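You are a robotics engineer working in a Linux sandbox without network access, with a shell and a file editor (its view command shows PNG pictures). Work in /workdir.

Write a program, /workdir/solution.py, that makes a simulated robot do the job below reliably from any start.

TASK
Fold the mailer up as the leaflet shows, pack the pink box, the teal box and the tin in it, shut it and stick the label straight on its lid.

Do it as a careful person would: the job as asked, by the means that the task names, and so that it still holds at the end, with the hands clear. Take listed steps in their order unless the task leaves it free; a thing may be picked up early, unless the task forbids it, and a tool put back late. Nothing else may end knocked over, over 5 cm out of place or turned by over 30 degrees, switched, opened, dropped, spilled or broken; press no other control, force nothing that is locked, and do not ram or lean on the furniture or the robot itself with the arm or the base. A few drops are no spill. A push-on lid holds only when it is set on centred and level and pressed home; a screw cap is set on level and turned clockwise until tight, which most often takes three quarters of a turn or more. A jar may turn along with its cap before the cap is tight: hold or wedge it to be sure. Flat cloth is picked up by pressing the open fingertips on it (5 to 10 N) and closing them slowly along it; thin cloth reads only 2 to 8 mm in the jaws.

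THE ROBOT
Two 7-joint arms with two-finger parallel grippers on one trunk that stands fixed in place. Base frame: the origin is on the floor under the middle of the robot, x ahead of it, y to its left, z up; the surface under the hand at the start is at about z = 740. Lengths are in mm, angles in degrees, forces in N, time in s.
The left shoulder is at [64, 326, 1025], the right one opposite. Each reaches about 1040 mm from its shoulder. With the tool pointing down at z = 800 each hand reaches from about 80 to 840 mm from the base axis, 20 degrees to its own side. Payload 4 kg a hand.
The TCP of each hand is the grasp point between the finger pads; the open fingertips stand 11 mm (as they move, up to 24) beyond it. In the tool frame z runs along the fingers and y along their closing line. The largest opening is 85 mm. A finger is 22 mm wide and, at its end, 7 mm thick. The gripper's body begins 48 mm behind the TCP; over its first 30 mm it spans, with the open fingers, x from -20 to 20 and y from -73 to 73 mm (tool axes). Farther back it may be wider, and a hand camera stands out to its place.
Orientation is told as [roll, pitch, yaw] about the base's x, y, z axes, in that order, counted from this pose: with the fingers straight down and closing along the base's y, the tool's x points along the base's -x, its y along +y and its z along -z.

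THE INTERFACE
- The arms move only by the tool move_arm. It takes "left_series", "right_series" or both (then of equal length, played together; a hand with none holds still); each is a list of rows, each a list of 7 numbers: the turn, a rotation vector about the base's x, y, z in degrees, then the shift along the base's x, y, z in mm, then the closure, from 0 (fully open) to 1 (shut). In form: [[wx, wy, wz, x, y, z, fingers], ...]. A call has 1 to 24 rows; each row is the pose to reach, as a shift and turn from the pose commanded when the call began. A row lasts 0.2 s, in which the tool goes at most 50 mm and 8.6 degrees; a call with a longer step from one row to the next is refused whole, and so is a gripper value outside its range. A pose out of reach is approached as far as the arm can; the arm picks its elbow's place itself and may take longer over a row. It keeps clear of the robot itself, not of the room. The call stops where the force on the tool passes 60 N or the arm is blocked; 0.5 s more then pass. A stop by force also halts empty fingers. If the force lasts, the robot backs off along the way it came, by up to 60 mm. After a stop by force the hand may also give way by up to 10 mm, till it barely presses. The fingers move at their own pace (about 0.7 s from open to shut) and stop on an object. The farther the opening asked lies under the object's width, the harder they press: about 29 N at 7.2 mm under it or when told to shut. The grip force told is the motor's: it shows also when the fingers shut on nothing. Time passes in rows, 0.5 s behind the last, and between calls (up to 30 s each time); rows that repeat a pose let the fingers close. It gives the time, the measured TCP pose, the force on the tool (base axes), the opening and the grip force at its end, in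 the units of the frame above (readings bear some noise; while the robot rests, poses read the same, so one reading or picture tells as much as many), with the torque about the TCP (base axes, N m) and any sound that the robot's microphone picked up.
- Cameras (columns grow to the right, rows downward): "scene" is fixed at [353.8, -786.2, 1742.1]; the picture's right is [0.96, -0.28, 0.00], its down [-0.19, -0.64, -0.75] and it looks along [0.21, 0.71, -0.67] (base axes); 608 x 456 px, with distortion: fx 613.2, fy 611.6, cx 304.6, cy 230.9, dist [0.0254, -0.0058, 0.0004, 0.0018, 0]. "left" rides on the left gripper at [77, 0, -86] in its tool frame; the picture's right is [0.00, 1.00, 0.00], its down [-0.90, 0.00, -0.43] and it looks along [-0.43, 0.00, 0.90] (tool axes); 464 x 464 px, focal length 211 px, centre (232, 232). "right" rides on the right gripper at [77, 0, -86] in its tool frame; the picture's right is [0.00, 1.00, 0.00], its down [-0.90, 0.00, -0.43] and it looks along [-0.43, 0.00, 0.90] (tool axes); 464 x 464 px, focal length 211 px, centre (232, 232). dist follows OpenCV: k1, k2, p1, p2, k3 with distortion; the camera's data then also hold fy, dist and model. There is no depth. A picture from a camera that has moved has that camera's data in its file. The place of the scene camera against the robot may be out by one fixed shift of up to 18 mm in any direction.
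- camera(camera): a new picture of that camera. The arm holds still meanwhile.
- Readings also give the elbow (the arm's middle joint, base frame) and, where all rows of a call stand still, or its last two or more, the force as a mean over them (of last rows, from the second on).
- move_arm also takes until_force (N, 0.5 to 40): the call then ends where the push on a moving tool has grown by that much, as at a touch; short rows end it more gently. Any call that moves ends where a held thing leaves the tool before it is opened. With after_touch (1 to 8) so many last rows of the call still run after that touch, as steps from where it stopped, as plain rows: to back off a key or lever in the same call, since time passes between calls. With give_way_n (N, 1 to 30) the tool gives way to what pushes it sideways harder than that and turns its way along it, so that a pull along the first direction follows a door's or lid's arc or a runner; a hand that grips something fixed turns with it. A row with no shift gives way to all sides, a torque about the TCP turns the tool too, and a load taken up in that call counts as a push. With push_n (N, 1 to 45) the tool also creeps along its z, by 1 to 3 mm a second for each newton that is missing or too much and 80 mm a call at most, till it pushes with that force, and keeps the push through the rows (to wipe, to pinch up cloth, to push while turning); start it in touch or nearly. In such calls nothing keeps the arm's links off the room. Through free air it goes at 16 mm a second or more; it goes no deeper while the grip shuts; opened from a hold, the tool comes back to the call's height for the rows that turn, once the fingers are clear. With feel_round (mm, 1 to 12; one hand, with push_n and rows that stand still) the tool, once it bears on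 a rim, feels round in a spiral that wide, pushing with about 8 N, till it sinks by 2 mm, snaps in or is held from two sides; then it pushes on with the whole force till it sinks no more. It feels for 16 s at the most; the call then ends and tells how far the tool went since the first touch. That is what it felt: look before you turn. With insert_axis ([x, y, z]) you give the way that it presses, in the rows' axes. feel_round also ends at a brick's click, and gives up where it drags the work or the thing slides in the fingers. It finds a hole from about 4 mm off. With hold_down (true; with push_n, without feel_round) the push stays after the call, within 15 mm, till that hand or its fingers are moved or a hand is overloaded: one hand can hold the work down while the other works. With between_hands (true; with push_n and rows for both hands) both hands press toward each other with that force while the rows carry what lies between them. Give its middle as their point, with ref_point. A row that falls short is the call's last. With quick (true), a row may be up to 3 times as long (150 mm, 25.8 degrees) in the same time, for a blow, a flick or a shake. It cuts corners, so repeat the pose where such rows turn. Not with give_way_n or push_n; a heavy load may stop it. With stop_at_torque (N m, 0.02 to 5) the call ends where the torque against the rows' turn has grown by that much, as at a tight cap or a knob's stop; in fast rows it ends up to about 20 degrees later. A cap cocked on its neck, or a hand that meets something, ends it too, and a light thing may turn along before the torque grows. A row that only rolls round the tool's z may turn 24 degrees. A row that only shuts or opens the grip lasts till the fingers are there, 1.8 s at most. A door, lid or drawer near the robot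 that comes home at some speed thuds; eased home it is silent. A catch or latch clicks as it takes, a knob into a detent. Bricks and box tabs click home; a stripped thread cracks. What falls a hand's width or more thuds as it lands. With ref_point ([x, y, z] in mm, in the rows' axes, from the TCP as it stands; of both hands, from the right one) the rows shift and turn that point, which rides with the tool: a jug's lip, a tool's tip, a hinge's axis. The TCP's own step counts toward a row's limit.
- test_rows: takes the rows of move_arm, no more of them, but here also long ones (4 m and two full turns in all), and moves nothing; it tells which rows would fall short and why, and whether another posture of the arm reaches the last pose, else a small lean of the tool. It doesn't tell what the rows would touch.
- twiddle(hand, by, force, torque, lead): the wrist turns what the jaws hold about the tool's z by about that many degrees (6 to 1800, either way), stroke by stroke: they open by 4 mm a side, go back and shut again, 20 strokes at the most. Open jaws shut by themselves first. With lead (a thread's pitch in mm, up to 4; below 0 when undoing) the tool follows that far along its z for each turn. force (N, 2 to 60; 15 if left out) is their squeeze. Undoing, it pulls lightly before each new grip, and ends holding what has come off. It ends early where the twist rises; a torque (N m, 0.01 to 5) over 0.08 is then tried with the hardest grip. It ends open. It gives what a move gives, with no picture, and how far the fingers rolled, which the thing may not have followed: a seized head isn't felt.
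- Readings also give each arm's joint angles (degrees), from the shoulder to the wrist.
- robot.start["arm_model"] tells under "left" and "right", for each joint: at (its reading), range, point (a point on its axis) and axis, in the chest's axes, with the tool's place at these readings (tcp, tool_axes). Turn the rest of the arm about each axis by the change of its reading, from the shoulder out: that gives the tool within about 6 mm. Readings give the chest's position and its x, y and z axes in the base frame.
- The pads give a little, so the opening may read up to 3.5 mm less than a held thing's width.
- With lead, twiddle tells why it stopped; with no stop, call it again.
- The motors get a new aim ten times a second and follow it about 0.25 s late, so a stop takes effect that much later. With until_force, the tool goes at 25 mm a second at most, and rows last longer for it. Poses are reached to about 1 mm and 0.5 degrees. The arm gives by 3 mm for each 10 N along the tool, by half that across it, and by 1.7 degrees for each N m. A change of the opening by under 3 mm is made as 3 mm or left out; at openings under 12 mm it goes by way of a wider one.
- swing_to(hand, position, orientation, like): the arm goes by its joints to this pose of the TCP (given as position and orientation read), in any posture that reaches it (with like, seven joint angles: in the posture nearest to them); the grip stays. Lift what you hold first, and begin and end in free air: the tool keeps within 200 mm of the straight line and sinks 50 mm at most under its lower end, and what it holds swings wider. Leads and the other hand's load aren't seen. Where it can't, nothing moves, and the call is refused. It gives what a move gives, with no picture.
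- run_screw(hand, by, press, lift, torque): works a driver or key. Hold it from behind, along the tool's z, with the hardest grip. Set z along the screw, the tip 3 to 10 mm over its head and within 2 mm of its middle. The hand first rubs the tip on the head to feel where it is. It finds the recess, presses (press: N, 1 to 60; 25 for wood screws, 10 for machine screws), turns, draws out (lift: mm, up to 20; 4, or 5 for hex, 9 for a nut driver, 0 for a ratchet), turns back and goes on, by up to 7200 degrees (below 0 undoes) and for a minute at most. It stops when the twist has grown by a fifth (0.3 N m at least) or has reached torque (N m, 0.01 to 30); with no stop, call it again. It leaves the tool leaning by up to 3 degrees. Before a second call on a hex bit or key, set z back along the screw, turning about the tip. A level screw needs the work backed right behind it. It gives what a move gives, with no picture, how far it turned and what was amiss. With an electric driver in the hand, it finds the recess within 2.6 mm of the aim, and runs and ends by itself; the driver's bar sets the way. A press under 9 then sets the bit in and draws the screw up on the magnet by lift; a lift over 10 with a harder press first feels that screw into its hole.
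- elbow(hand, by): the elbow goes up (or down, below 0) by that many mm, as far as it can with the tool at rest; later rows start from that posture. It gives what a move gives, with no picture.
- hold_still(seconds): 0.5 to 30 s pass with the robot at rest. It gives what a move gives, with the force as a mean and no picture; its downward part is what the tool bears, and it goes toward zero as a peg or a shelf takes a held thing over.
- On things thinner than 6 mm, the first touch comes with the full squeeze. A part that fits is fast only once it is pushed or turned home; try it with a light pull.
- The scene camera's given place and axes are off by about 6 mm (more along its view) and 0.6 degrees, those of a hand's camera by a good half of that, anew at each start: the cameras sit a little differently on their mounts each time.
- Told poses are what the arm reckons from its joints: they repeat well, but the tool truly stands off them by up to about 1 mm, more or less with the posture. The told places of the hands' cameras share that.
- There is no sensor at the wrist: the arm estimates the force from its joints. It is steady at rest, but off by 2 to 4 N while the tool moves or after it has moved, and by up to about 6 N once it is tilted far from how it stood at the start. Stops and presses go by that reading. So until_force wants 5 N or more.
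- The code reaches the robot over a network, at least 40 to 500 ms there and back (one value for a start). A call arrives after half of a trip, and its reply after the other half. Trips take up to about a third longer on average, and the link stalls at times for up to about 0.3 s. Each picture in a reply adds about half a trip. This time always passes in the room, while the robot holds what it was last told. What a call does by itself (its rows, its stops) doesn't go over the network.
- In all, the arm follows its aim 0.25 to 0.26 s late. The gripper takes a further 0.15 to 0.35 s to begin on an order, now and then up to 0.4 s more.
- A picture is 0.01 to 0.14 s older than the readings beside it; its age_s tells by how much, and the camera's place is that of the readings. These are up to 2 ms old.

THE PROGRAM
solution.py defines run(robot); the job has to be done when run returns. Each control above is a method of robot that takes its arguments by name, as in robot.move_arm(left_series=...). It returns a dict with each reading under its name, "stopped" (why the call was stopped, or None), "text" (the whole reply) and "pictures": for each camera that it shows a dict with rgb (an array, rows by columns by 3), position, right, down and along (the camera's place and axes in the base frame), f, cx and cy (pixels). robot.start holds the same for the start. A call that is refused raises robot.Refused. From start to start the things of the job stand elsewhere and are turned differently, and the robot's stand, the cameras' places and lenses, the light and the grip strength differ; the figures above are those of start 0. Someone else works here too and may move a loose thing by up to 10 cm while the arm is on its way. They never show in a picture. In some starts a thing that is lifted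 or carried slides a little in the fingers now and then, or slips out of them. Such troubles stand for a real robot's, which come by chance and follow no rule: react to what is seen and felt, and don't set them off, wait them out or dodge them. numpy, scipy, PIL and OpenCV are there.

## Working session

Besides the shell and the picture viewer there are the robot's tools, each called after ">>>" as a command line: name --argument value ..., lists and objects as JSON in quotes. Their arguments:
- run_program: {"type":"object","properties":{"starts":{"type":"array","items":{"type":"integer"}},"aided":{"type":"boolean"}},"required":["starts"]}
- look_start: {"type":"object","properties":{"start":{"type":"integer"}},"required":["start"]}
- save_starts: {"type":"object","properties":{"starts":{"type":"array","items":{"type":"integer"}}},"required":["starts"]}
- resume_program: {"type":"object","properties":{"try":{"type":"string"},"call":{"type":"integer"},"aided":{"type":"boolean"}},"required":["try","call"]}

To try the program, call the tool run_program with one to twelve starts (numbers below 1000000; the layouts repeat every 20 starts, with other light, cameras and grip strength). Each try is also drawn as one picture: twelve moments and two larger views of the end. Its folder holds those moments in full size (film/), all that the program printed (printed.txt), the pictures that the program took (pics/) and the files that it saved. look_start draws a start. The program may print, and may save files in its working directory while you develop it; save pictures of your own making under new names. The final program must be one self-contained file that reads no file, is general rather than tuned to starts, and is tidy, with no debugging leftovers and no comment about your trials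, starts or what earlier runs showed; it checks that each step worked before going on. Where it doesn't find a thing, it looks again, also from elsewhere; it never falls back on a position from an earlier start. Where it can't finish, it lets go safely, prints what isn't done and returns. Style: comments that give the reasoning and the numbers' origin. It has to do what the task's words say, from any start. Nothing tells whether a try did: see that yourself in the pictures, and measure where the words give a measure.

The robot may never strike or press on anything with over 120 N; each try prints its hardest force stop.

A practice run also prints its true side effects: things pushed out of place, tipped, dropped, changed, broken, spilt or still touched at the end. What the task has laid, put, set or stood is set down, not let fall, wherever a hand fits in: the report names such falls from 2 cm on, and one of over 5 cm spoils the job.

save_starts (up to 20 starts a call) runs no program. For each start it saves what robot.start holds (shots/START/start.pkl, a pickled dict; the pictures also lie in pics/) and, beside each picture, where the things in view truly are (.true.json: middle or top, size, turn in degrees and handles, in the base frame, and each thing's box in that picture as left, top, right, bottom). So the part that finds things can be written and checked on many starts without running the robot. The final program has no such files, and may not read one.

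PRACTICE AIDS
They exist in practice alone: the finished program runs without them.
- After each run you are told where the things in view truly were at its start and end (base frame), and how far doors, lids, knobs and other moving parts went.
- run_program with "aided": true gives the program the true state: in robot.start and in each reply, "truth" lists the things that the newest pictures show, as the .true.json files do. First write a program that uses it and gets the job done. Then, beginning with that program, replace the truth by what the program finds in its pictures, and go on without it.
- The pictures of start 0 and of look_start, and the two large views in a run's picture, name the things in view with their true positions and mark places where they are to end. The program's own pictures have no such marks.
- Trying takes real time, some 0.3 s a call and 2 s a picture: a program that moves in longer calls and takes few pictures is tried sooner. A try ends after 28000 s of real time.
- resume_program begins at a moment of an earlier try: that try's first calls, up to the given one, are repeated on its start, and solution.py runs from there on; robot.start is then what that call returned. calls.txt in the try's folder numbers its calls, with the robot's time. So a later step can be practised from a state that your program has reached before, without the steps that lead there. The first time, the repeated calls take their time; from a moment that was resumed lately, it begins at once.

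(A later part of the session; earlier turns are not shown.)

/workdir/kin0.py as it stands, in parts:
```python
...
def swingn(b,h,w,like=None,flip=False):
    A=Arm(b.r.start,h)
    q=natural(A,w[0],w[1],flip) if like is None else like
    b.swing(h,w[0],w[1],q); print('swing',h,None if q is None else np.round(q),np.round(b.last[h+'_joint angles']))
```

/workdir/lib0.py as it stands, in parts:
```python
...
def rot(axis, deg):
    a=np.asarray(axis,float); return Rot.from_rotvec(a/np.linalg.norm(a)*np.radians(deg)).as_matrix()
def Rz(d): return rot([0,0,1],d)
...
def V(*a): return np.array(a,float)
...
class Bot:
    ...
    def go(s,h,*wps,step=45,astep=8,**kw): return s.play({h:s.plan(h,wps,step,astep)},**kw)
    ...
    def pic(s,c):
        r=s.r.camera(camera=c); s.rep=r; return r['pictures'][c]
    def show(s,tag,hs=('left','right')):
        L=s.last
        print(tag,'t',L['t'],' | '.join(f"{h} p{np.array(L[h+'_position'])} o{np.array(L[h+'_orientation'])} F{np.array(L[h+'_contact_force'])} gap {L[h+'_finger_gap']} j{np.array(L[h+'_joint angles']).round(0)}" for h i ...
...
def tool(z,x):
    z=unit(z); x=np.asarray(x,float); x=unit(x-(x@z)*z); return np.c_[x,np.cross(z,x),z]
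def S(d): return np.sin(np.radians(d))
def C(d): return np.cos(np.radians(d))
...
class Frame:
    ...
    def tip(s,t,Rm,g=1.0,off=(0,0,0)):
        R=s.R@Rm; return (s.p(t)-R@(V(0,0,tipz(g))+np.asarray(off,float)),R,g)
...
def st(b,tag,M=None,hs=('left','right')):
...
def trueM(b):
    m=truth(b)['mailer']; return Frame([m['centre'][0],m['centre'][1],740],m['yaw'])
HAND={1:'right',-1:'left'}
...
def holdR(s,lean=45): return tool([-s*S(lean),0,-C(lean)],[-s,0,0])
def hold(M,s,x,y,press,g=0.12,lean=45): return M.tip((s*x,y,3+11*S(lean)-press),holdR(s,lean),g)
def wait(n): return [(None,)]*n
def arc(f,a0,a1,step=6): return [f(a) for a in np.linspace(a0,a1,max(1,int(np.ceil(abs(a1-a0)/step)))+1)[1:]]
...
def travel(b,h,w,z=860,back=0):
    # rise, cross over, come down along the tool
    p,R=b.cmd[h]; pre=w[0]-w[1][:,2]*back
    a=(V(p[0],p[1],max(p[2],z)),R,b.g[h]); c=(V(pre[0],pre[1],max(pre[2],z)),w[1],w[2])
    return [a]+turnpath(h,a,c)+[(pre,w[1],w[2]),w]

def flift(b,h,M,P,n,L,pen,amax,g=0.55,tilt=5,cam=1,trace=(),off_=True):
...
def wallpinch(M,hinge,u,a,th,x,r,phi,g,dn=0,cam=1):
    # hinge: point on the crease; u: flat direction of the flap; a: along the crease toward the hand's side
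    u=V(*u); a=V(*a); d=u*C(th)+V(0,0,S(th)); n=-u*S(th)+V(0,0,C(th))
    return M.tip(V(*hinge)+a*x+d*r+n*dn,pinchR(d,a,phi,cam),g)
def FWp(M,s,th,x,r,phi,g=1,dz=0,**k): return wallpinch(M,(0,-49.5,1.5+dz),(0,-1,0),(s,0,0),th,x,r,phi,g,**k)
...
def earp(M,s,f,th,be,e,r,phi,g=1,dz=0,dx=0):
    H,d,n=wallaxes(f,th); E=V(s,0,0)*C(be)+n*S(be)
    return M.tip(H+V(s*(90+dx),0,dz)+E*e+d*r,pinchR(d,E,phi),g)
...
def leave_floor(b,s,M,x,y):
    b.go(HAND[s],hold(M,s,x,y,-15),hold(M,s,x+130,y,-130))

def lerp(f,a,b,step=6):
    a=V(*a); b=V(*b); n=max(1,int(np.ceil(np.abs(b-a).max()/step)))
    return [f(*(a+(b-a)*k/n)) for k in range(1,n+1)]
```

>>> resume_program --try "019_start18" --call 2 --aided true

```text
start 18: the program ran to its end; ended at 74 s after 31 calls; force stops 0; side effects: rp mailer is still touched; rp mailer right front ear is still touched; rp mailer front is still touched; picture: runs/021_start18/film.png
truly, at the start (base frame, mm): mailer middle [630.0, -2.0, 741.0], turned -86.0 degrees; pink box middle [584.0, 373.0, 752.0], turned -131.0 degrees; mailer inside top [634.0, -2.0, 743.0], turned -86.0 degrees; teal box middle [775.0, 326.0, 752.0], turned -16.0 degrees; tin middle [676.0, 306.0, 750.0], turned -158.0 degrees; label middle [673.0, -331.0, 816.0], turned -74.0 degrees; mailer right front ear middle [565.0, -118.0, 741.0], turned to -0.0 degrees (shut 90.0, open 0.0); mailer left inner wall middle [618.0, 170.0, 741.0], turned to 0.0 degrees (shut 90.0, open 0.0); mailer left front ear middle [550.0, 103.0, 741.0], turned to -0.0 degrees (shut 90.0, open 0.0); mailer left wall top middle [620.0, 143.0, 741.0], turned to 0.0 degrees (shut 90.0, open 0.0); mailer front wall middle [556.0, -7.0, 741.0], turned to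 0.0 degrees (shut 90.0, open 0.0); mailer left outer wall middle [622.0, 115.0, 741.0], turned to -0.0 degrees (shut 90.0, open 0.0); mailer right outer wall middle [638.0, -120.0, 741.0], turned to -0.0 degrees (shut 90.0, open 0.0); mailer right wall top middle [640.0, -148.0, 741.0], turned to 0.0 degrees (shut 90.0, open 0.0); mailer right inner wall middle [642.0, -175.0, 741.0], turned to 0.0 degrees (shut 90.0, open 0.0); mailer left back ear middle [695.0, 114.0, 741.0], turned to 0.0 degrees (shut 90.0, open 0.0)
truly, at the end (base frame, mm): mailer middle [581.0, 2.0, 741.0], turned -90.0 degrees; pink box middle [584.0, 373.0, 752.0], turned -131.0 degrees; mailer inside top [585.0, 2.0, 743.0], turned -90.0 degrees; teal box middle [775.0, 326.0, 752.0], turned -16.0 degrees; tin middle [676.0, 306.0, 750.0], turned -158.0 degrees; label middle [673.0, -331.0, 816.0], turned -74.0 degrees; mailer right front ear middle [525.0, -110.0, 764.0], turned to 5.8 degrees (shut 90.0, open 0.0); mailer front wall middle [522.0, 1.0, 764.0], turned to 66.4 degrees (shut 90.0, open 0.0); mailer right outer wall middle [582.0, -116.0, 742.0], turned to 0.1 degrees (shut 90.0, open 0.0); mailer right wall top middle [582.0, -144.0, 742.0], turned to 0.0 degrees (shut 90.0, open 0.0); mailer back wall middle [655.0, 2.0, 742.0], turned to 0.1 degrees (shut 90.0, open 0.0); mailer right inner wall middle [582.0, -171.0, 742.0], turned to 0.0 degrees (shut 90.0, open 0.0); mailer left outer wall middle [581.0, 120.0, 742.0], turned to 1.0 degrees (shut 90.0, open 0.0); mailer left front ear middle [522.0, 112.0, 763.0], turned to 0.1 degrees (shut 90.0, open 0.0); mailer left back ear middle [653.0, 113.0, 742.0], turned to 0.0 degrees (shut 90.0, open 0.0); mailer right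 back ear middle [654.0, -109.0, 742.0], turned to 0.1 degrees (shut 90.0, open 0.0)
truly, parts that move: mailer right front ear turns from 90 (shut) to 0 (open) degrees: -0 at the start, -0 to 87.8 on the way, 5.8 at the end; mailer left inner wall turns from 90 (shut) to 0 (open) degrees: 0 at the start, 0 to 78 on the way, 37.2 at the end; mailer left front ear turns from 90 (shut) to 0 (open) degrees: -0 at the start, -0 to 0.1 on the way, 0.1 at the end; mailer left wall top turns from 90 (shut) to 0 (open) degrees: 0 at the start, 0 to 14.9 on the way, 2.6 at the end; mailer front wall turns from 90 (shut) to 0 (open) degrees: 0 at the start, 0 to 66.4 on the way, 66.4 at the end; mailer left outer wall turns from 90 (shut) to 0 (open) degrees: -0 at the start, -0.1 to 2.3 on the way, 1 at the end; mailer right outer wall turns from 90 (shut) to 0 (open) degrees: -0 at the start, -0 to 0.1 on the way, 0.1 at the end; mailer right wall top turns from 90 (shut) to 0 (open) degrees: 0 at the start, 0 to 0 on the way, 0 at the end
4] F[ 1.  1. 21.]
push t25 M[630, -2, 741],-86,0  |l [-175.2  -23.8    2.2] F[-8.  1.  1.] |r [-29.4   1.7  10.3] F[ 1.  1. 21.]
 arc20 t26 M[630, -2, 741],-86,0 lWT=9 lIW=9 |l [-172.6  -23.7   17.8] F[-7.  1.  1.]
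 arc50 t28 M[630, -2, 741],-86,0 lWT=15 lIW=30 |l [-160.9  -23.8   36.5] F[-7. -1.  6.]
 arc85 t30 M[630, -2, 741],-86,0 lWT=6 lIW=78 |l [-134.7  -23.8   48. ] F[ 0. -1.  8.]
 off t32 M[630, -2, 741],-86,0 lWT=2 lIW=37
 t 33.1 left p[618.7 153.4 781.9] o[   9.8   -0.1 -176. ] F[ 1.4 -0.2  0.3] gap 77.2 j[ 10.  52.  -4.  78.  -8.  48. -11.]
pinch t35 M[630, -2, 741],-86,0 lOW=2 lWT=9 lIW=69 |l [-152.8    0.1   27.8] F[ 2.  3. -0.]
 t 34.9 left p[619.2 154.7 791.7] o[  10.2   -0.1 -175.9] F[ 3.3 -2.2 -0.5] gap 3.2 j[ 10.  51.  -5.  78.  -8.  49. -11.]
  NOTE stopped in row 3 (right hand): the held thing left the tool; the commanded pose is now the measured one
free t38 M[630, -1, 742],-86,0 lOW=2 lWT=9 lIW=69 |l [-154.3    0.2   28.3] F[1. 2. 2.]
dragged t40 M[581, 1, 742],-90,0 lOW=2 lWT=9 lIW=68 |l [-154.7    0.2   28.1] F[1. 3. 0.]
left t43 M[580, 1, 742],-90,0 lOW=1 lWT=3 lIW=37 |l [-201.5   -0.2   63.5] F[ 3.  4. -0.]
pic t43 M[580, 1, 742],-90,0 lOW=1 lWT=3 lIW=37
hold t49 M[580, 1, 741],-90,0 lOW=1 lWT=3 |l [-0.2  1.1 10.2] F[-3.  1. 22.]
push t56 M[580, 1, 741],-90,0 lOW=1 lWT=3 |l [-0.1  1.4 10.2] F[-1.  2. 20.] |r [114.4 -68.5   1.8] F[11.  0.  2.]
 arc20 t58 M[580, 2, 741],-90,0 lOW=1 lWT=3 rFE=20 |r [111.1 -68.7  17. ] F[9. 1. 1.]
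 arc50 t59 M[580, 2, 741],-90,0 lOW=1 lWT=3 rFE=48 |r [ 99.1 -68.7  35.2] F[ 7. -2.  5.]
 arc85 t61 M[581, 2, 741],-90,0 lOW=1 lWT=3 rFE=88 |r [ 73.4 -68.9  45.7] F[2. 1. 7.]
 off t62 M[581, 2, 741],-90,0 lOW=1 lWT=3 rFE=42
 t 65.9 right p[505.5 -95.3 768.7] o[  5.9 -34.8  -3.5] F[ 2.3 -0.7  0.9] gap 80.8 j[ 76.  58.  56. 128.  47. -30.  80.]
pinch t68 M[581, 1, 741],-90,0 lOW=1 lWT=3 rFE=85 |r [ 90.8 -67.8  18.6] F[1. 3. 2.]
 t 67.5 right p[498.3 -91.6 778.4] o[  6.3 -34.8  -3.5] F[ 2.7 -1.1  1.8] gap 2.8 j[ 77.  56.  56. 129.  48. -28.  80.]
up t69 M[581, 1, 741],-90,0 FW=5 lOW=1 lWT=3 rFE=60 |r [ 98.3 -66.2  18.1] F[-2.  3.  1.]
[-0.58, 0.58, 0.06]
up t71 M[581, 1, 741],-90,0 FW=28 lOW=1 lWT=3 rFE=45 |r [101.9 -59.4  21.3] F[-1.  3. -1.]
[-0.19, 0.21, 0.27]
up t72 M[581, 1, 741],-90,0 FW=58 lOW=1 rFE=20 |r [105.8 -53.5  20.8] F[-0.  5.  0.]
[0.04, 0.32, 0.63]
up t74 M[581, 2, 741],-90,0 FW=66 lOW=1 rFE=6 |r [107.  -54.   19.5] F[-1.  3.  1.]
[0.04, 0.0, 0.77]
pic t74 M[581, 2, 741],-90,0 FW=66 lOW=1 rFE=6
```

```bash
cd /workdir; ls runs/021_start18/film runs/021_start18/pics; tail -5 runs/021_start18/calls.txt; python3 -c "
from PIL import Image
import glob
for f in sorted(glob.glob('runs/021_start18/film/*'))[-3:]: print(f,Image.open(f).size)"
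```

```text
runs/021_start18/film:
00_0s.png
01_8s.png
02_18s.png
03_25s.png
04_30s.png
05_43s.png
06_43s.png
07_56s.png
08_61s.png
09_68s.png
10_74s.png
11_74s.png

runs/021_start18/pics:
004_scene.json
004_scene.png
024_scene.json
024_scene.png
044_scene.json
044_scene.png
29 69.2 s move_arm
30 70.9 s move_arm
31 72.5 s move_arm
32 74.0 s move_arm
33 74.2 s camera
runs/021_start18/film/09_68s.png (640, 400)
runs/021_start18/film/10_74s.png (640, 400)
runs/021_start18/film/11_74s.png (640, 400)
```

View /workdir/runs/021_start18/film.png

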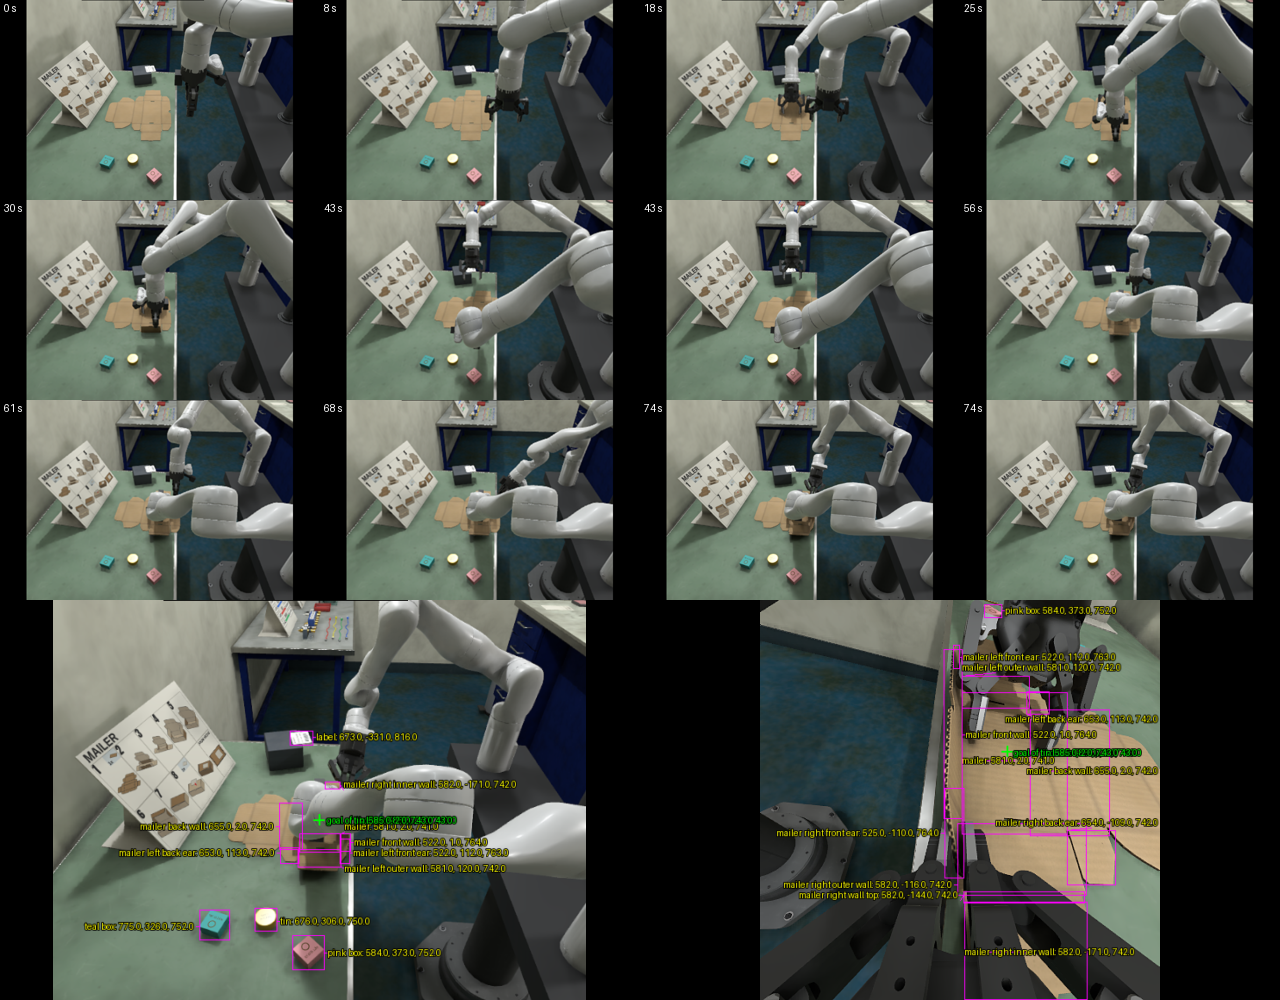

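```bash
cd /workdir; cat >> lib0.py <<'E'
def BWp(M,s,th,x,r,phi,g=1,dy=0,dz=0,**k): return wallpinch(M,(0,49.5+dy,1.5+dz),(0,1,0),(s,0,0),th,x,r,phi,g,**k)
E
cat > exp/e16.py <<'E'
def run(robot):
    b=Bot(robot); M=Frame([581,1,740],-90); b.g['left']=0.12; b.g['right']=1
    b.cmd['left']=hold(M,-1,0,0,15)[:2]
    b.go('left',hold(M,-1,0,0,-3),hold(M,-1,0,20,-3),hold(M,-1,0,20,15),step=6)
    P=lambda th,be,**k:earp(M,1,-1,th,be,17,18,55,**k)
    b.go('right',P(80,0),*lerp(P,(80,0),(80,-18)),*lerp(P,(80,-18),(80,0))); st(b,'flat',M,['right'])
    F=lambda th,x=45,r=24,phi=25,**k:FWp(M,1,th,x,r,phi,**k)
    b.go('right',P(80,0,g=0.85),*wait(3),F(80,g=0.85,dn=3),step=12,astep=5); st(b,'slid',M,['right'])
    b.go('right',F(80),*wait(3)); st(b,'pinch',M,['right']); b.show('',['right'])
    leave_floor(b,-1,M,0,20)
    b.go('right',*arc(lambda a:F(a,dz=-2),80,133)); st(b,'over',M,['right']); b.show('',['right'])
    b.go('right',*arc(lambda a:F(a,dz=0),133,78)); st(b,'back',M,['right'])
    M=Frame([540,0,740],-90)
    b.go('right',*arc(lambda a:F(a,dz=3),78,42)); st(b,'tilt',M,['right']); b.show('',['right'])
    b.pic('scene'); st(b,'pic',M,[])
    al=33
    B=lambda al,**k:BWp(M,-1,al,84,27,50,dy=99*(C(al)-1),dz=99*S(al)+3,**k)
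    b.go('left',*travel(b,'left',B(al,g=0.4),z=900,back=70)[:-1]); b.pic('left'); b.show('',['left'])
    b.go('left',B(al,g=0.4),step=12);  st(b,'straddle',M,['left']); b.pic('left')
    b.go('left',B(al),*wait(4)); st(b,'pinch',M); b.show('')
E
cat lib0.py kin0.py exp/e16.py > solution.py
```

```text
(no output)
```

>>> resume_program --try "021_start18" --call 32 --aided true

```text
start 18: the program ran to its end; ended at 105 s after 16 calls; force stops 0; side effects: rp mailer front is still touched; picture: runs/022_start18/film.png
truly, at the start (base frame, mm): mailer middle [630.0, -2.0, 741.0], turned -86.0 degrees; pink box middle [584.0, 373.0, 752.0], turned -131.0 degrees; mailer inside top [634.0, -2.0, 743.0], turned -86.0 degrees; teal box middle [775.0, 326.0, 752.0], turned -16.0 degrees; tin middle [676.0, 306.0, 750.0], turned -158.0 degrees; label middle [673.0, -331.0, 816.0], turned -74.0 degrees; mailer right front ear middle [565.0, -118.0, 741.0], turned to -0.0 degrees (shut 90.0, open 0.0); mailer left inner wall middle [618.0, 170.0, 741.0], turned to 0.0 degrees (shut 90.0, open 0.0); mailer left front ear middle [550.0, 103.0, 741.0], turned to -0.0 degrees (shut 90.0, open 0.0); mailer left wall top middle [620.0, 143.0, 741.0], turned to 0.0 degrees (shut 90.0, open 0.0); mailer front wall middle [556.0, -7.0, 741.0], turned to 0.0 degrees (shut 90.0, open 0.0); mailer left outer wall middle [622.0, 115.0, 741.0], turned to -0.0 degrees (shut 90.0, open 0.0); mailer right outer wall middle [638.0, -120.0, 741.0], turned to -0.0 degrees (shut 90.0, open 0.0); mailer right wall top middle [640.0, -148.0, 741.0], turned to 0.0 degrees (shut 90.0, open 0.0); mailer right inner wall middle [642.0, -175.0, 741.0], turned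 to 0.0 degrees (shut 90.0, open 0.0); mailer left back ear middle [695.0, 114.0, 741.0], turned to 0.0 degrees (shut 90.0, open 0.0)
truly, at the end (base frame, mm): mailer middle [541.0, 4.0, 745.0], turned -90.0 degrees; pink box middle [584.0, 373.0, 752.0], turned -131.0 degrees; mailer inside top [545.0, 4.0, 747.0], turned -90.0 degrees; teal box middle [775.0, 326.0, 752.0], turned -16.0 degrees; tin middle [676.0, 306.0, 750.0], turned -158.0 degrees; label middle [673.0, -331.0, 816.0], turned -74.0 degrees; mailer right front ear middle [475.0, -107.0, 760.0], turned to 0.2 degrees (shut 90.0, open 0.0); mailer front wall middle [473.0, 4.0, 762.0], turned to 41.6 degrees (shut 90.0, open 0.0); mailer left back ear middle [613.0, 116.0, 746.0], turned to 0.3 degrees (shut 90.0, open 0.0); mailer left outer wall middle [540.0, 122.0, 747.0], turned to 0.3 degrees (shut 90.0, open 0.0); mailer right outer wall middle [541.0, -114.0, 744.0], turned to 0.7 degrees (shut 90.0, open 0.0); mailer left lid wing middle [687.0, 105.0, 745.0], turned to 0.1 degrees (shut 90.0, open 0.0); mailer left wall top middle [540.0, 150.0, 748.0], turned to 2.4 degrees (shut 90.0, open 0.0); mailer left inner wall middle [540.0, 172.0, 763.0], turned to 36.9 degrees (shut 90.0, open 0.0); mailer back wall middle [615.0, 5.0, 744.0], turned to 0.1 degrees (shut 90.0, open 0.0); mailer right wall top middle [542.0, -142.0, 744.0], turned to 0.2 degrees (shut 90.0, open 0.0)
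truly, parts that move: mailer right front ear turns from 90 (shut) to 0 (open) degrees: -0 at the start, -7.1 to 87.8 on the way, 0.2 at the end; mailer left inner wall turns from 90 (shut) to 0 (open) degrees: 0 at the start, 0 to 78 on the way, 36.9 at the end; mailer left front ear turns from 90 (shut) to 0 (open) degrees: -0 at the start, -0.2 to 0.1 on the way, -0.2 at the end; mailer left wall top turns from 90 (shut) to 0 (open) degrees: 0 at the start, 0 to 14.9 on the way, 2.4 at the end; mailer front wall turns from 90 (shut) to 0 (open) degrees: 0 at the start, 0 to 132.3 on the way, 41.6 at the end; mailer left outer wall turns from 90 (shut) to 0 (open) degrees: -0 at the start, -0.1 to 2.3 on the way, 0.3 at the end; mailer right outer wall turns from 90 (shut) to 0 (open) degrees: -0 at the start, -0 to 1 on the way, 0.7 at the end; mailer right wall top turns from 90 (shut) to 0 (open) degrees: 0 at the start, 0 to 0.2 on the way, 0.2 at the end
  NOTE stopped in row 4 (left hand): the held thing left the tool; the commanded pose is now the measured one
flat t80 M[571, 7, 741],-83,0 FW=80 lOW=1 rFE=-7 |r [106.9 -51.5  19.4] F[ 0.  5. -4.]
slid t85 M[573, 8, 741],-83,0 FW=79 lOW=1 rFE=4 rBE=0 |r [ 45.5 -52.4  25.9] F[ 4. -1. -2.]
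pinch t86 M[573, 8, 741],-83,0 FW=79 lOW=1 rFE=4 rBE=0 |r [ 44.3 -56.   25.3] F[ 4. -1.  0.]
 t 86.1 right p[521.4 -53.6 787.1] o[ 10.5  24.5 -85. ] F[-1.2 -4.1  0.4] gap 5.2 j[ 48.  50.  45. 108.  95. -53. -38.]
  NOTE stopped in row 3 (left hand): the held thing left the tool; the commanded pose is now the measured one
over t91 M[583, 2, 741],-91,0 FW=132 lWT=2 lIW=37 rBE=1 |r [ 44.7 -31.5  19.4] F[-2.  2.  4.]
 t 91.1 right p[564.4 -53.9 775.7] o[ -45.5   17.5 -107.9] F[1.9 2.  4.4] gap 3.2 j[  20.   82.   36.   31.  115. -112. -103.]
back t94 M[582, 3, 743],-90,1 FW=77 lWT=2 lIW=37 rBE=1 rOW=1 |r [ 44.9 -53.8  26.5] F[-1.  5.  1.]
tilt t97 M[541, 5, 749],-90,2 FW=44 lWT=2 lIW=37 rOW=1 |r [ 43.6 -66.1  22.5] F[-1.  6.  1.]
 t 97.0 right p[457.5 -53.9 777.2] o[ 50.8  16.8 -71.1] F[5.8 1.  0.9] gap 2.8 j[ 48.  57.  14. 145.   1. -73.  54.]
pic t97 M[541, 5, 749],-90,2 FW=44 lWT=2 lIW=37 rOW=1
  NOTE left hand out of reach, approached as far as the arm can: row 10 (row 10: joint 6 at its end (1 is at the shoulder); short by 7.0 mm and 7.0 degrees)
 t 100.3 left p[638.3 151.5 899.5] o[ 62.   28.9 133.1] F[ 3.7 -2.9 -1.3] gap 51.1 j[ -8.  90. -70.   8.  10. 118.  49.]
straddle t103 M[541, 5, 746],-90,1 FW=42 lWT=2 lIW=37 rOW=1 |l [-83.9  55.9  72.8] F[ 2.  2. -1.]
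pinch t105 M[541, 5, 746],-90,1 FW=42 lWT=2 lIW=37 rOW=1 |l [-84.3  56.1  73.3] F[ 3.  5. -1.] |r [ 44.  -66.   22.3] F[-2.  7.  0.]
 t 105.0 left p[609.1 102.8 821.8] o[ 67.2  24.9 134.9] F[ 4.6 -3.4 -1.2] gap 0.0 j[ -9.  95. -69.  21.   8. 107.  48.] | right p[457.6 -54.3 777. ] o[ 50.8  16.8 -71. ] F[7.  1.9 0.4] gap 2.8 j[ 48.  57.  14. 145.   1. -73.  54.]
```

```bash
cd /workdir; cat >> lib0.py <<'E'
def vhold(M,s,x,y,z,lean=8): return M.tip((x,y,3+11*S(lean)+z),tool([-s*S(lean),0,-C(lean)],[s,0,0]),1)
def vgrab(b,s,M,x,y,press=9):
    h=HAND[s]
    b.go(h,*travel(b,h,vhold(M,s,x,y,10),z=860))
    b.go(h,vhold(M,s,x,y,-press),step=6)
def vleave(b,s,M,x,y):
    b.go(HAND[s],vhold(M,s,x,y,70),vhold(M,s,x+s*170,y-60,150))
def Wp(M,s,f,th,x,r,phi,g=1,dz=0,**k): return wallpinch(M,(0,f*49.5,1.5+dz),(0,f,0),(s,0,0),th,x,r,phi,g,**k)
def raise_wall(b,M,f,lift=True):
    s=-1; h='left'; hy=-15 if f>0 else 5
    vgrab(b,1,M,45,hy); st(b,'hold',M,['right'])
    if lift: flift(b,h,M,(-133,f*69,0),(-1,0,0),43,5,80,cam=f)
    P=lambda th,be,**k:earp(M,s,f,th,be,17,21,68,**k)
    b.go(h,*travel(b,h,P(0,80,g=0.1,dx=4),z=810,back=35)); b.show('',[h])
    b.go(h,P(0,80),*wait(3)); st(b,'pinch',M,[h]); print(b.last[h+'_finger_gap'])
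    K=[(0,80),(5,65),(35,45),(65,20),(85,0),(85,-12),(85,0)]
    b.go(h,*sum((lerp(P,a,c) for a,c in zip(K,K[1:])),[])); st(b,'up',M,[h]); b.show('',[h])
    F=lambda th,**k:Wp(M,s,f,th,84,27,50,**k)
    b.go(h,P(85,0,g=0.85),*wait(3),F(85,g=0.85,dn=3),step=10,astep=5)
    b.go(h,F(85),*wait(3)); st(b,'regrip',M,[h]); print(b.last[h+'_finger_gap'])
    vleave(b,1,M,45,hy)
    b.go(h,*arc(lambda a:F(a,dz=-2),85,134)); st(b,'over',M,[h]); b.show('',[h])
    b.go(h,*wait(10),*arc(F,134,78)); st(b,'back',M,[h])
    w=F(78,g=0.7)
    b.go(h,w,*wait(4),(w[0]-w[1][:,2]*70,w[1],0.7),step=15); b.pic('scene'); st(b,'off',M,[])
E
cat > exp/e17.py <<'E'
def run(robot):
    b=Bot(robot); b.pic('scene'); M=Frame([630,-2,740],-86)
    vgrab(b,1,M,45,0); st(b,'hold',M,['right'])
    flift(b,'left',M,(-133,-69,0),(-1,0,0),43,5,80,cam=1)
    def P(be,e=17,**k):
        w=earp(M,-1,-1,0,be,e,22,90,**k); return (w[0],w[1]@Rz(180),w[2])
    b.go('left',*travel(b,'left',P(80,g=0.1,dx=4),z=810,back=35)); b.show('',['left'])
    b.go('left',P(80),*wait(3)); st(b,'pinch',M,['left'])
    vleave(b,1,M,45,0)
    M=Frame([570,0,740],-90)
    b.go('left',P(80),step=15); st(b,'dragged',M,['left'])
    b.go('left',*arc(P,80,55),P(55,g=0.8),*wait(3),P(55,e=70,g=0.8)); b.pic('scene'); st(b,'left',M,['left'])
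    raise_wall(b,trueM(b),-1,False)
    raise_wall(b,trueM(b),1)
E
cat lib0.py kin0.py exp/e17.py > solution.py
python3 - <<'E'
exec(open('/workdir/lib0.py').read())
M=Frame([580,0,740],-90)
for f in (-1,1):
    print(f,'lift cam',M.R@(f*np.cross([0,0,-1],V(-1,0,0))),'pinch cam',earp(M,-1,f,0,80,17,21,68)[1][:,0])
E
```

```text
-1 lift cam [-1. -0.  0.] pinch cam [-0.9 -0.1 -0.4]
1 lift cam [1. 0. 0.] pinch cam [ 0.9 -0.1 -0.4]
```

>>> resume_program --try "019_start18" --call 2 --aided true

```text
start 18: the program ran to its end; ended at 122 s after 44 calls; force stops 0; side effects: none; picture: runs/023_start18/film.png
truly, at the start (base frame, mm): mailer middle [630.0, -2.0, 741.0], turned -86.0 degrees; pink box middle [584.0, 373.0, 752.0], turned -131.0 degrees; mailer inside top [634.0, -2.0, 743.0], turned -86.0 degrees; teal box middle [775.0, 326.0, 752.0], turned -16.0 degrees; tin middle [676.0, 306.0, 750.0], turned -158.0 degrees; label middle [673.0, -331.0, 816.0], turned -74.0 degrees; mailer right front ear middle [565.0, -118.0, 741.0], turned to -0.0 degrees (shut 90.0, open 0.0); mailer left inner wall middle [618.0, 170.0, 741.0], turned to 0.0 degrees (shut 90.0, open 0.0); mailer left front ear middle [550.0, 103.0, 741.0], turned to -0.0 degrees (shut 90.0, open 0.0); mailer left wall top middle [620.0, 143.0, 741.0], turned to 0.0 degrees (shut 90.0, open 0.0); mailer front wall middle [556.0, -7.0, 741.0], turned to 0.0 degrees (shut 90.0, open 0.0); mailer left outer wall middle [622.0, 115.0, 741.0], turned to -0.0 degrees (shut 90.0, open 0.0); mailer right outer wall middle [638.0, -120.0, 741.0], turned to -0.0 degrees (shut 90.0, open 0.0); mailer right wall top middle [640.0, -148.0, 741.0], turned to 0.0 degrees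 (shut 90.0, open 0.0); mailer right inner wall middle [642.0, -175.0, 741.0], turned to 0.0 degrees (shut 90.0, open 0.0); mailer left back ear middle [695.0, 114.0, 741.0], turned to 0.0 degrees (shut 90.0, open 0.0)
truly, at the end (base frame, mm): mailer middle [570.0, -5.0, 741.0], turned -90.0 degrees; pink box middle [584.0, 373.0, 752.0], turned -131.0 degrees; mailer inside top [574.0, -5.0, 743.0], turned -90.0 degrees; teal box middle [775.0, 326.0, 752.0], turned -16.0 degrees; tin middle [676.0, 306.0, 750.0], turned -158.0 degrees; label middle [673.0, -331.0, 816.0], turned -74.0 degrees; mailer left back ear middle [643.0, 104.0, 751.0], turned to 27.8 degrees (shut 90.0, open 0.0); mailer left wall top middle [570.0, 141.0, 742.0], turned to 0.0 degrees (shut 90.0, open 0.0); mailer left inner wall middle [570.0, 168.0, 742.0], turned to -0.0 degrees (shut 90.0, open 0.0); mailer left outer wall middle [570.0, 113.0, 742.0], turned to 0.4 degrees (shut 90.0, open 0.0); mailer left lid wing middle [717.0, 95.0, 742.0], turned to 0.3 degrees (shut 90.0, open 0.0); mailer left front ear middle [516.0, 106.0, 764.0], turned to 5.7 degrees (shut 90.0, open 0.0); mailer back wall middle [645.0, -4.0, 742.0], turned to 0.0 degrees (shut 90.0, open 0.0); mailer right front ear middle [515.0, -116.0, 764.0], turned to -0.1 degrees (shut 90.0, open 0.0); mailer lid middle [717.0, -4.0, 742.0], turned to -0.0 degrees (shut 90.0, open 0.0); mailer right inner wall middle [571.0, -177.0, 742.0], turned to -0.0 degrees (shut 90.0, open 0.0)
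truly, parts that move: mailer right front ear turns from 90 (shut) to 0 (open) degrees: -0 at the start, -0.1 to 0.1 on the way, -0.1 at the end; mailer left inner wall turns from 90 (shut) to 0 (open) degrees: 0 at the start, 0 to 0 on the way, -0 at the end; mailer left front ear turns from 90 (shut) to 0 (open) degrees: -0 at the start, -0.8 to 80.1 on the way, 5.7 at the end; mailer left wall top turns from 90 (shut) to 0 (open) degrees: 0 at the start, 0 to 0 on the way, 0 at the end; mailer front wall turns from 90 (shut) to 0 (open) degrees: 0 at the start, -0.2 to 133.9 on the way, 73.6 at the end; mailer left outer wall turns from 90 (shut) to 0 (open) degrees: -0 at the start, -0 to 0.5 on the way, 0.4 at the end; mailer right outer wall turns from 90 (shut) to 0 (open) degrees: -0 at the start, -0 to 0.3 on the way, 0.1 at the end; mailer right wall top turns from 90 (shut) to 0 (open) degrees: 0 at the start, 0 to 0 on the way, 0 at the end
,-90,0 lFE=44 |r [45.4  5.8  3.6] F[ 3. -4. 13.]
 t 55.4 left p[493.6  98.7 771.9] o[-10.8 -21.7   3.8] F[ 1.4  0.6 -0.8] gap 76.8 j[ 44.  40.  20. 123.  61. -11.  84.]
pinch t57 M[570, -1, 741],-90,0 lFE=80 |l [-93.2 -70.6  19.3] F[0. 2. 1.]
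2.8
up t62 M[570, -1, 741],-90,0 FW=84 lFE=-1 |l [-107.8  -51.2   23.7] F[-1.  4.  2.]
 t 62.0 left p[516.7 129.3 772.7] o[-14.8  67.4  76.9] F[4.2 1.4 2.5] gap 3.2 j[ -5.  66.   9. 102.  98. -78.  -5.]
regrip t66 M[572, -3, 741],-90,0 FW=83 lFE=-1 |l [-85.  -50.   30.1] F[0. 7. 1.]
3.2
over t72 M[568, -4, 741],-90,0 FW=134 |l [-84.3 -31.1  22.2] F[1. 4. 6.]
 t 71.6 left p[548.8 101.9 773.5] o[ 56.3  33.4 129.4] F[ 4.3 -1.1  6.5] gap 3.2 j[  7.  75.  17.  61. 118. -98. -84.]
back t76 M[570, -4, 742],-89,0 FW=78 lFE=0 lOW=0 |l [-83.8 -55.8  29.4] F[1. 5. 2.]
off t79 M[570, -4, 742],-90,0 FW=74 lFE=6 lOW=0
hold t84 M[570, -4, 741],-90,0 FW=74 lFE=6 lOW=0 |r [ 44.7 -14.3   3.6] F[ 3. -4. 15.]
push t91 M[570, -5, 741],-90,0 FW=74 |l [-114.6   70.2    2.1] F[-4.  2. -1.] |r [ 44.7 -13.7   3.6] F[ 3. -3. 15.]
 arc80 t95 M[570, -5, 741],-90,0 FW=74 lBE=78 |l [-79.2  70.1  46.8] F[-1.  3.  6.]
 off t96 M[570, -5, 741],-90,0 FW=74 lBE=37
  NOTE left hand out of reach, approached as far as the arm can: row 4 (row 4: joint 7 at its end (1 is at the shoulder); short by 5.0 mm and 3.0 degrees)
 t 97.8 left p[650.7  93.6 815.6] o[  8.2 -13.6 177.7] F[ 2.  -1.6  0.9] gap 76.8 j[  34.   79.   82.   38.   96. -108. -175.]
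  NOTE left hand out of reach, approached as far as the arm can: row 1 (row 1: joint 7 at its end (1 is at the shoulder); short by 15.0 mm and 4.0 degrees)
pinch t99 M[571, -5, 741],-90,0 FW=74 lBE=37 |l [-93.9  73.9  50.5] F[ 1.  2. -0.]
0.0
  NOTE left hand out of reach, approached as far as the arm can: row 2 (row 2: joint 7 at its end (1 is at the shoulder); short by 10.0 mm and 3.0 degrees)
up t100 M[571, -5, 741],-90,0 FW=74 lBE=37 |l [-93.2  69.7  26.8] F[1. 2. 0.]
 t 100.5 left p[647.4  94.3 789.2] o[ 14.  -17.7 174.3] F[ 2.5 -0.6  0.4] gap 0.0 j[  29.   83.   84.   33.   87. -112. -175.]
regrip t109 M[571, -4, 741],-90,0 FW=74 lBE=28 |l [-83.6  51.8  28.3] F[ 2.  4. -0.]
0.0
over t114 M[570, -5, 741],-90,0 FW=74 lFE=6 lBE=28 |l [-84.1  31.1  19. ] F[ 0.  4. -1.]
 t 113.6 left p[590.3  98.5 770.3] o[-55.9  33.3  50.7] F[ 3.9 -0.4 -1.1] gap 0.0 j[ 29.  70.  42. 116.  54. -93.  26.]
back t118 M[570, -5, 741],-90,0 FW=74 lFE=6 lBE=28 |l [-83.9  54.6  27.7] F[2. 3. 0.]
off t122 M[570, -5, 741],-90,0 lFE=6 lBE=28
```

```bash
cd /workdir; grep -n camera runs/023_start18/calls.txt; cat >> lib0.py <<'E'
def park(b,h,x=(1,0,0),force=False):
    s=1 if h=='left' else -1; w=(V(470,s*270,980),tool([0,0,-1],x),b.g[h])
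    p,R=b.cmd[h]
    b.go(h,(V(p[0],p[1],max(p[2],900)),),(w[0],))
    swingn(b,h,w)
E
cat > exp/e18.py <<'E'
def run(robot):
    b=Bot(robot); M=trueM(b)
    park(b,'left')
    raise_wall(b,M,1)
    park(b,'left')
E
cat lib0.py kin0.py exp/e18.py > solution.py
```

```text
3:3 12.6 s camera
16:16 43.2 s camera
29:29 79.5 s camera
46:46 121.7 s camera
```

>>> resume_program --try "023_start18" --call 29 --aided true

```text
start 18: the program ran to its end; ended at 149 s after 20 calls; force stops 0; side effects: none; picture: runs/024_start18/film.png
truly, at the start (base frame, mm): mailer middle [630.0, -2.0, 741.0], turned -86.0 degrees; pink box middle [584.0, 373.0, 752.0], turned -131.0 degrees; mailer inside top [634.0, -2.0, 743.0], turned -86.0 degrees; teal box middle [775.0, 326.0, 752.0], turned -16.0 degrees; tin middle [676.0, 306.0, 750.0], turned -158.0 degrees; label middle [673.0, -331.0, 816.0], turned -74.0 degrees; mailer right front ear middle [565.0, -118.0, 741.0], turned to -0.0 degrees (shut 90.0, open 0.0); mailer left inner wall middle [618.0, 170.0, 741.0], turned to 0.0 degrees (shut 90.0, open 0.0); mailer left front ear middle [550.0, 103.0, 741.0], turned to -0.0 degrees (shut 90.0, open 0.0); mailer left wall top middle [620.0, 143.0, 741.0], turned to 0.0 degrees (shut 90.0, open 0.0); mailer front wall middle [556.0, -7.0, 741.0], turned to 0.0 degrees (shut 90.0, open 0.0); mailer left outer wall middle [622.0, 115.0, 741.0], turned to -0.0 degrees (shut 90.0, open 0.0); mailer right outer wall middle [638.0, -120.0, 741.0], turned to -0.0 degrees (shut 90.0, open 0.0); mailer right wall top middle [640.0, -148.0, 741.0], turned to 0.0 degrees (shut 90.0, open 0.0); mailer right inner wall middle [642.0, -175.0, 741.0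], turned to 0.0 degrees (shut 90.0, open 0.0); mailer left back ear middle [695.0, 114.0, 741.0], turned to 0.0 degrees (shut 90.0, open 0.0)
truly, at the end (base frame, mm): mailer middle [565.0, -13.0, 741.0], turned -93.0 degrees; pink box middle [584.0, 373.0, 752.0], turned -131.0 degrees; mailer inside top [569.0, -13.0, 743.0], turned -93.0 degrees; teal box middle [775.0, 326.0, 752.0], turned -16.0 degrees; tin middle [676.0, 306.0, 750.0], turned -158.0 degrees; label middle [673.0, -331.0, 816.0], turned -74.0 degrees; mailer right front ear middle [503.0, -121.0, 764.0], turned to -0.1 degrees (shut 90.0, open 0.0); mailer right inner wall middle [556.0, -185.0, 742.0], turned to -0.0 degrees (shut 90.0, open 0.0); mailer right wall top middle [557.0, -158.0, 742.0], turned to -0.0 degrees (shut 90.0, open 0.0); mailer right lid wing middle [642.0, -117.0, 834.0], turned to 0.2 degrees (shut 90.0, open 0.0); mailer right outer wall middle [559.0, -131.0, 742.0], turned to 0.1 degrees (shut 90.0, open 0.0); mailer right back ear middle [616.0, -127.0, 763.0], turned to -0.2 degrees (shut 90.0, open 0.0); mailer front wall middle [508.0, -10.0, 765.0], turned to 73.3 degrees (shut 90.0, open 0.0); mailer lid middle [647.0, -17.0, 833.0], turned to 0.2 degrees (shut 90.0, open 0.0); mailer tuck flap middle [669.0, -19.0, 898.0], turned to -0.0 degrees (shut 90.0, open 0.0); mailer left front ear middle [517.0, 101.0, 764.0], turned to 5.9 degrees (shut 90.0, open 0.0)
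truly, parts that move: mailer right front ear turns from 90 (shut) to 0 (open) degrees: -0 at the start, -0.1 to 0.1 on the way, -0.1 at the end; mailer left inner wall turns from 90 (shut) to 0 (open) degrees: 0 at the start, 0 to 0 on the way, -0 at the end; mailer left front ear turns from 90 (shut) to 0 (open) degrees: -0 at the start, -0.8 to 80.1 on the way, 5.9 at the end; mailer left wall top turns from 90 (shut) to 0 (open) degrees: 0 at the start, 0 to 1 on the way, 1 at the end; mailer front wall turns from 90 (shut) to 0 (open) degrees: 0 at the start, -0.2 to 133.9 on the way, 73.3 at the end; mailer left outer wall turns from 90 (shut) to 0 (open) degrees: -0 at the start, -1.1 to 2.2 on the way, 0.8 at the end; mailer right outer wall turns from 90 (shut) to 0 (open) degrees: -0 at the start, -0 to 1.4 on the way, 0.1 at the end; mailer right wall top turns from 90 (shut) to 0 (open) degrees: 0 at the start, 0 to 0 on the way, -0 at the end
swing left [-18.  22. -37.  96.  14.  66. -22.] [-16.  22. -34.  96.  13.  66. -21.]
hold t95 M[570, -4, 741],-90,0 FW=74 lFE=6 lOW=0 |r [ 44.9 -15.    4. ] F[ 3. -4. 17.]
push t100 M[571, -5, 741],-90,0 FW=74 |l [-114.7   70.7    2. ] F[-5.  3.  2.] |r [ 45.1 -14.6   3.9] F[ 2. -3. 17.]
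 arc80 t104 M[571, -5, 741],-90,0 FW=74 lBE=78 |l [-79.6  70.8  46.7] F[-2.  1.  9.]
 off t105 M[571, -5, 741],-90,0 FW=74 lBE=37
 t 112.1 left p[645.4  95.7 771.5] o[ 11.  -21.3 176.1] F[ 0.6 -2.1 -0.4] gap 76.8 j[  25.   88.   99.   22. -110.  116.   -5.]
pinch t114 M[571, -4, 741],-90,0 FW=74 lBE=80 |l [-92.4  69.7  17.7] F[ 3.  1. -0.]
3.2
up t119 M[571, -4, 742],-89,0 FW=74 BW=84 rOW=0 |l [-107.1   51.7   21.8] F[2. 5. 1.]
 t 118.7 left p[622.5 125.6 771. ] o[ 13.2  67.2 102.2] F[ 5.3 -1.6  0.7] gap 3.2 j[  5.  75.  27.  74. -89.  95. 144.]
regrip t123 M[572, -9, 742],-91,0 FW=74 BW=85 lBE=2 rOW=1 |l [-89.4  54.9  29.1] F[-6.  7. -2.]
3.2
over t130 M[568, -14, 742],-93,0 FW=73 BW=133 lFE=6 lBE=2 lOW=-1 lWT=1 |l [-84.1  32.2  22.5] F[0. 4. 4.]
 t 130.5 left p[591.3  98.7 773.7] o[-56.5  33.5  50.4] F[ 4.4 -0.3  4.2] gap 3.2 j[-40.  86. -61. 113.   6. -13. 137.]
back t135 M[565, -13, 745],-93,2 FW=73 BW=78 lFE=6 lBE=3 lOW=2 lWT=1 |l [-84.3  55.   29.1] F[-1.  4.  3.]
off t138 M[565, -13, 741],-93,0 BW=70 lFE=6 lBE=5 lOW=1 lWT=1
swing left [-18.  22. -37.  96.  14.  66. -22.] [-17.  22. -34.  96.  13.  66. -21.]
```

```bash
cd /workdir; tail -2 runs/024_start18/calls.txt; cat >> lib0.py <<'E'
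def ears(b,M,s,th=(73,70)):
    h=HAND[s]; R=holdR(s,35)
    for f,t in ((-1,th[0]),(1,th[1])):
        def P(be,off=12,z=22): 
            u=27*C(be)+off*S(be); v=27*S(be)-off*C(be)
            return M.tip((s*(90+u),f*(53-v),z),R,1)
        w=P(0,32)
        b.go(h,*travel(b,h,w,z=830,back=60)); 
        b.go(h,P(0),*arc(P,0,132,11)); st(b,'ear',M,[h])
        w=P(132); b.go(h,(w[0]-w[1][:,2]*80,),step=20); st(b,' off',M,[])
def rollpose(M,s,u,z,lam,w=34,y=-4,tilt=15):
    # (u,z): lower edge of the inner finger's pad
    R=rot([1,0,0],tilt)@tool([-s*S(lam),0,-C(lam)],[0,1,0]); g=1-w/85
    sg=np.sign(-s*R[0,1])
    return M.tip((s*u,y,z+11*S(tilt)),R,g,(0,sg*w/2,0))
E
cat > exp/e19.py <<'E'
def run(robot):
    b=Bot(robot); b.pic('scene'); M=Frame([565,-13,740],-93); s=-1; h=HAND[s]
    vgrab(b,-s,M,-s*50,0,12); st(b,'hold',M,[HAND[-s]])
    ears(b,M,s)
    flift(b,h,M,(s*194.5,-24,0),(s,0,0),101,5,84,cam=-s,trace=(15,30,60))
    P=lambda *a,**k:rollpose(M,s,*a,**k)
    b.go(h,*travel(b,h,P(200,50,20),z=870)); b.pic(h); st(b,'beside',M,[h]); b.show('',[h])
    for q in ((150,72,20),(115,80,20),(100,80,20),(82,76,20),(72,67,20),(67,55,20),(67,44,20),(68,30,8),(70,18,0)):
        b.go(h,P(*q),step=8,astep=4); st(b,str(q),M,[h])
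    b.pic(h); b.pic(HAND[-s])
    b.go(h,P(90,18,0,w=0),*wait(5),step=5); st(b,'shut',M,[h]); print(b.last[h+'_finger_gap'])
    b.go(h,P(75,18,0,w=30),*wait(4),P(75,110,0,w=30)); b.pic(h);  st(b,'off',M,[h])
E
cat lib0.py kin0.py exp/e19.py > solution.py
python3 - <<'E'
exec(open('/workdir/lib0.py').read())
M=Frame([580,0,740],-90)
w=rollpose(M,-1,100,80,20); print(w[0],w[1][:,0]*10,w[1][:,2]*10)
print(M.R@(np.cross([0,0,-1],V(-1,0,0))))
E
```

```text
48 141.3 s move_arm
49 149.0 s swing_to
[571.8 123.9 838.4] [9.7 0.  2.6] [ 2.4 -3.4 -9.1]
[1. 0. 0.]
```

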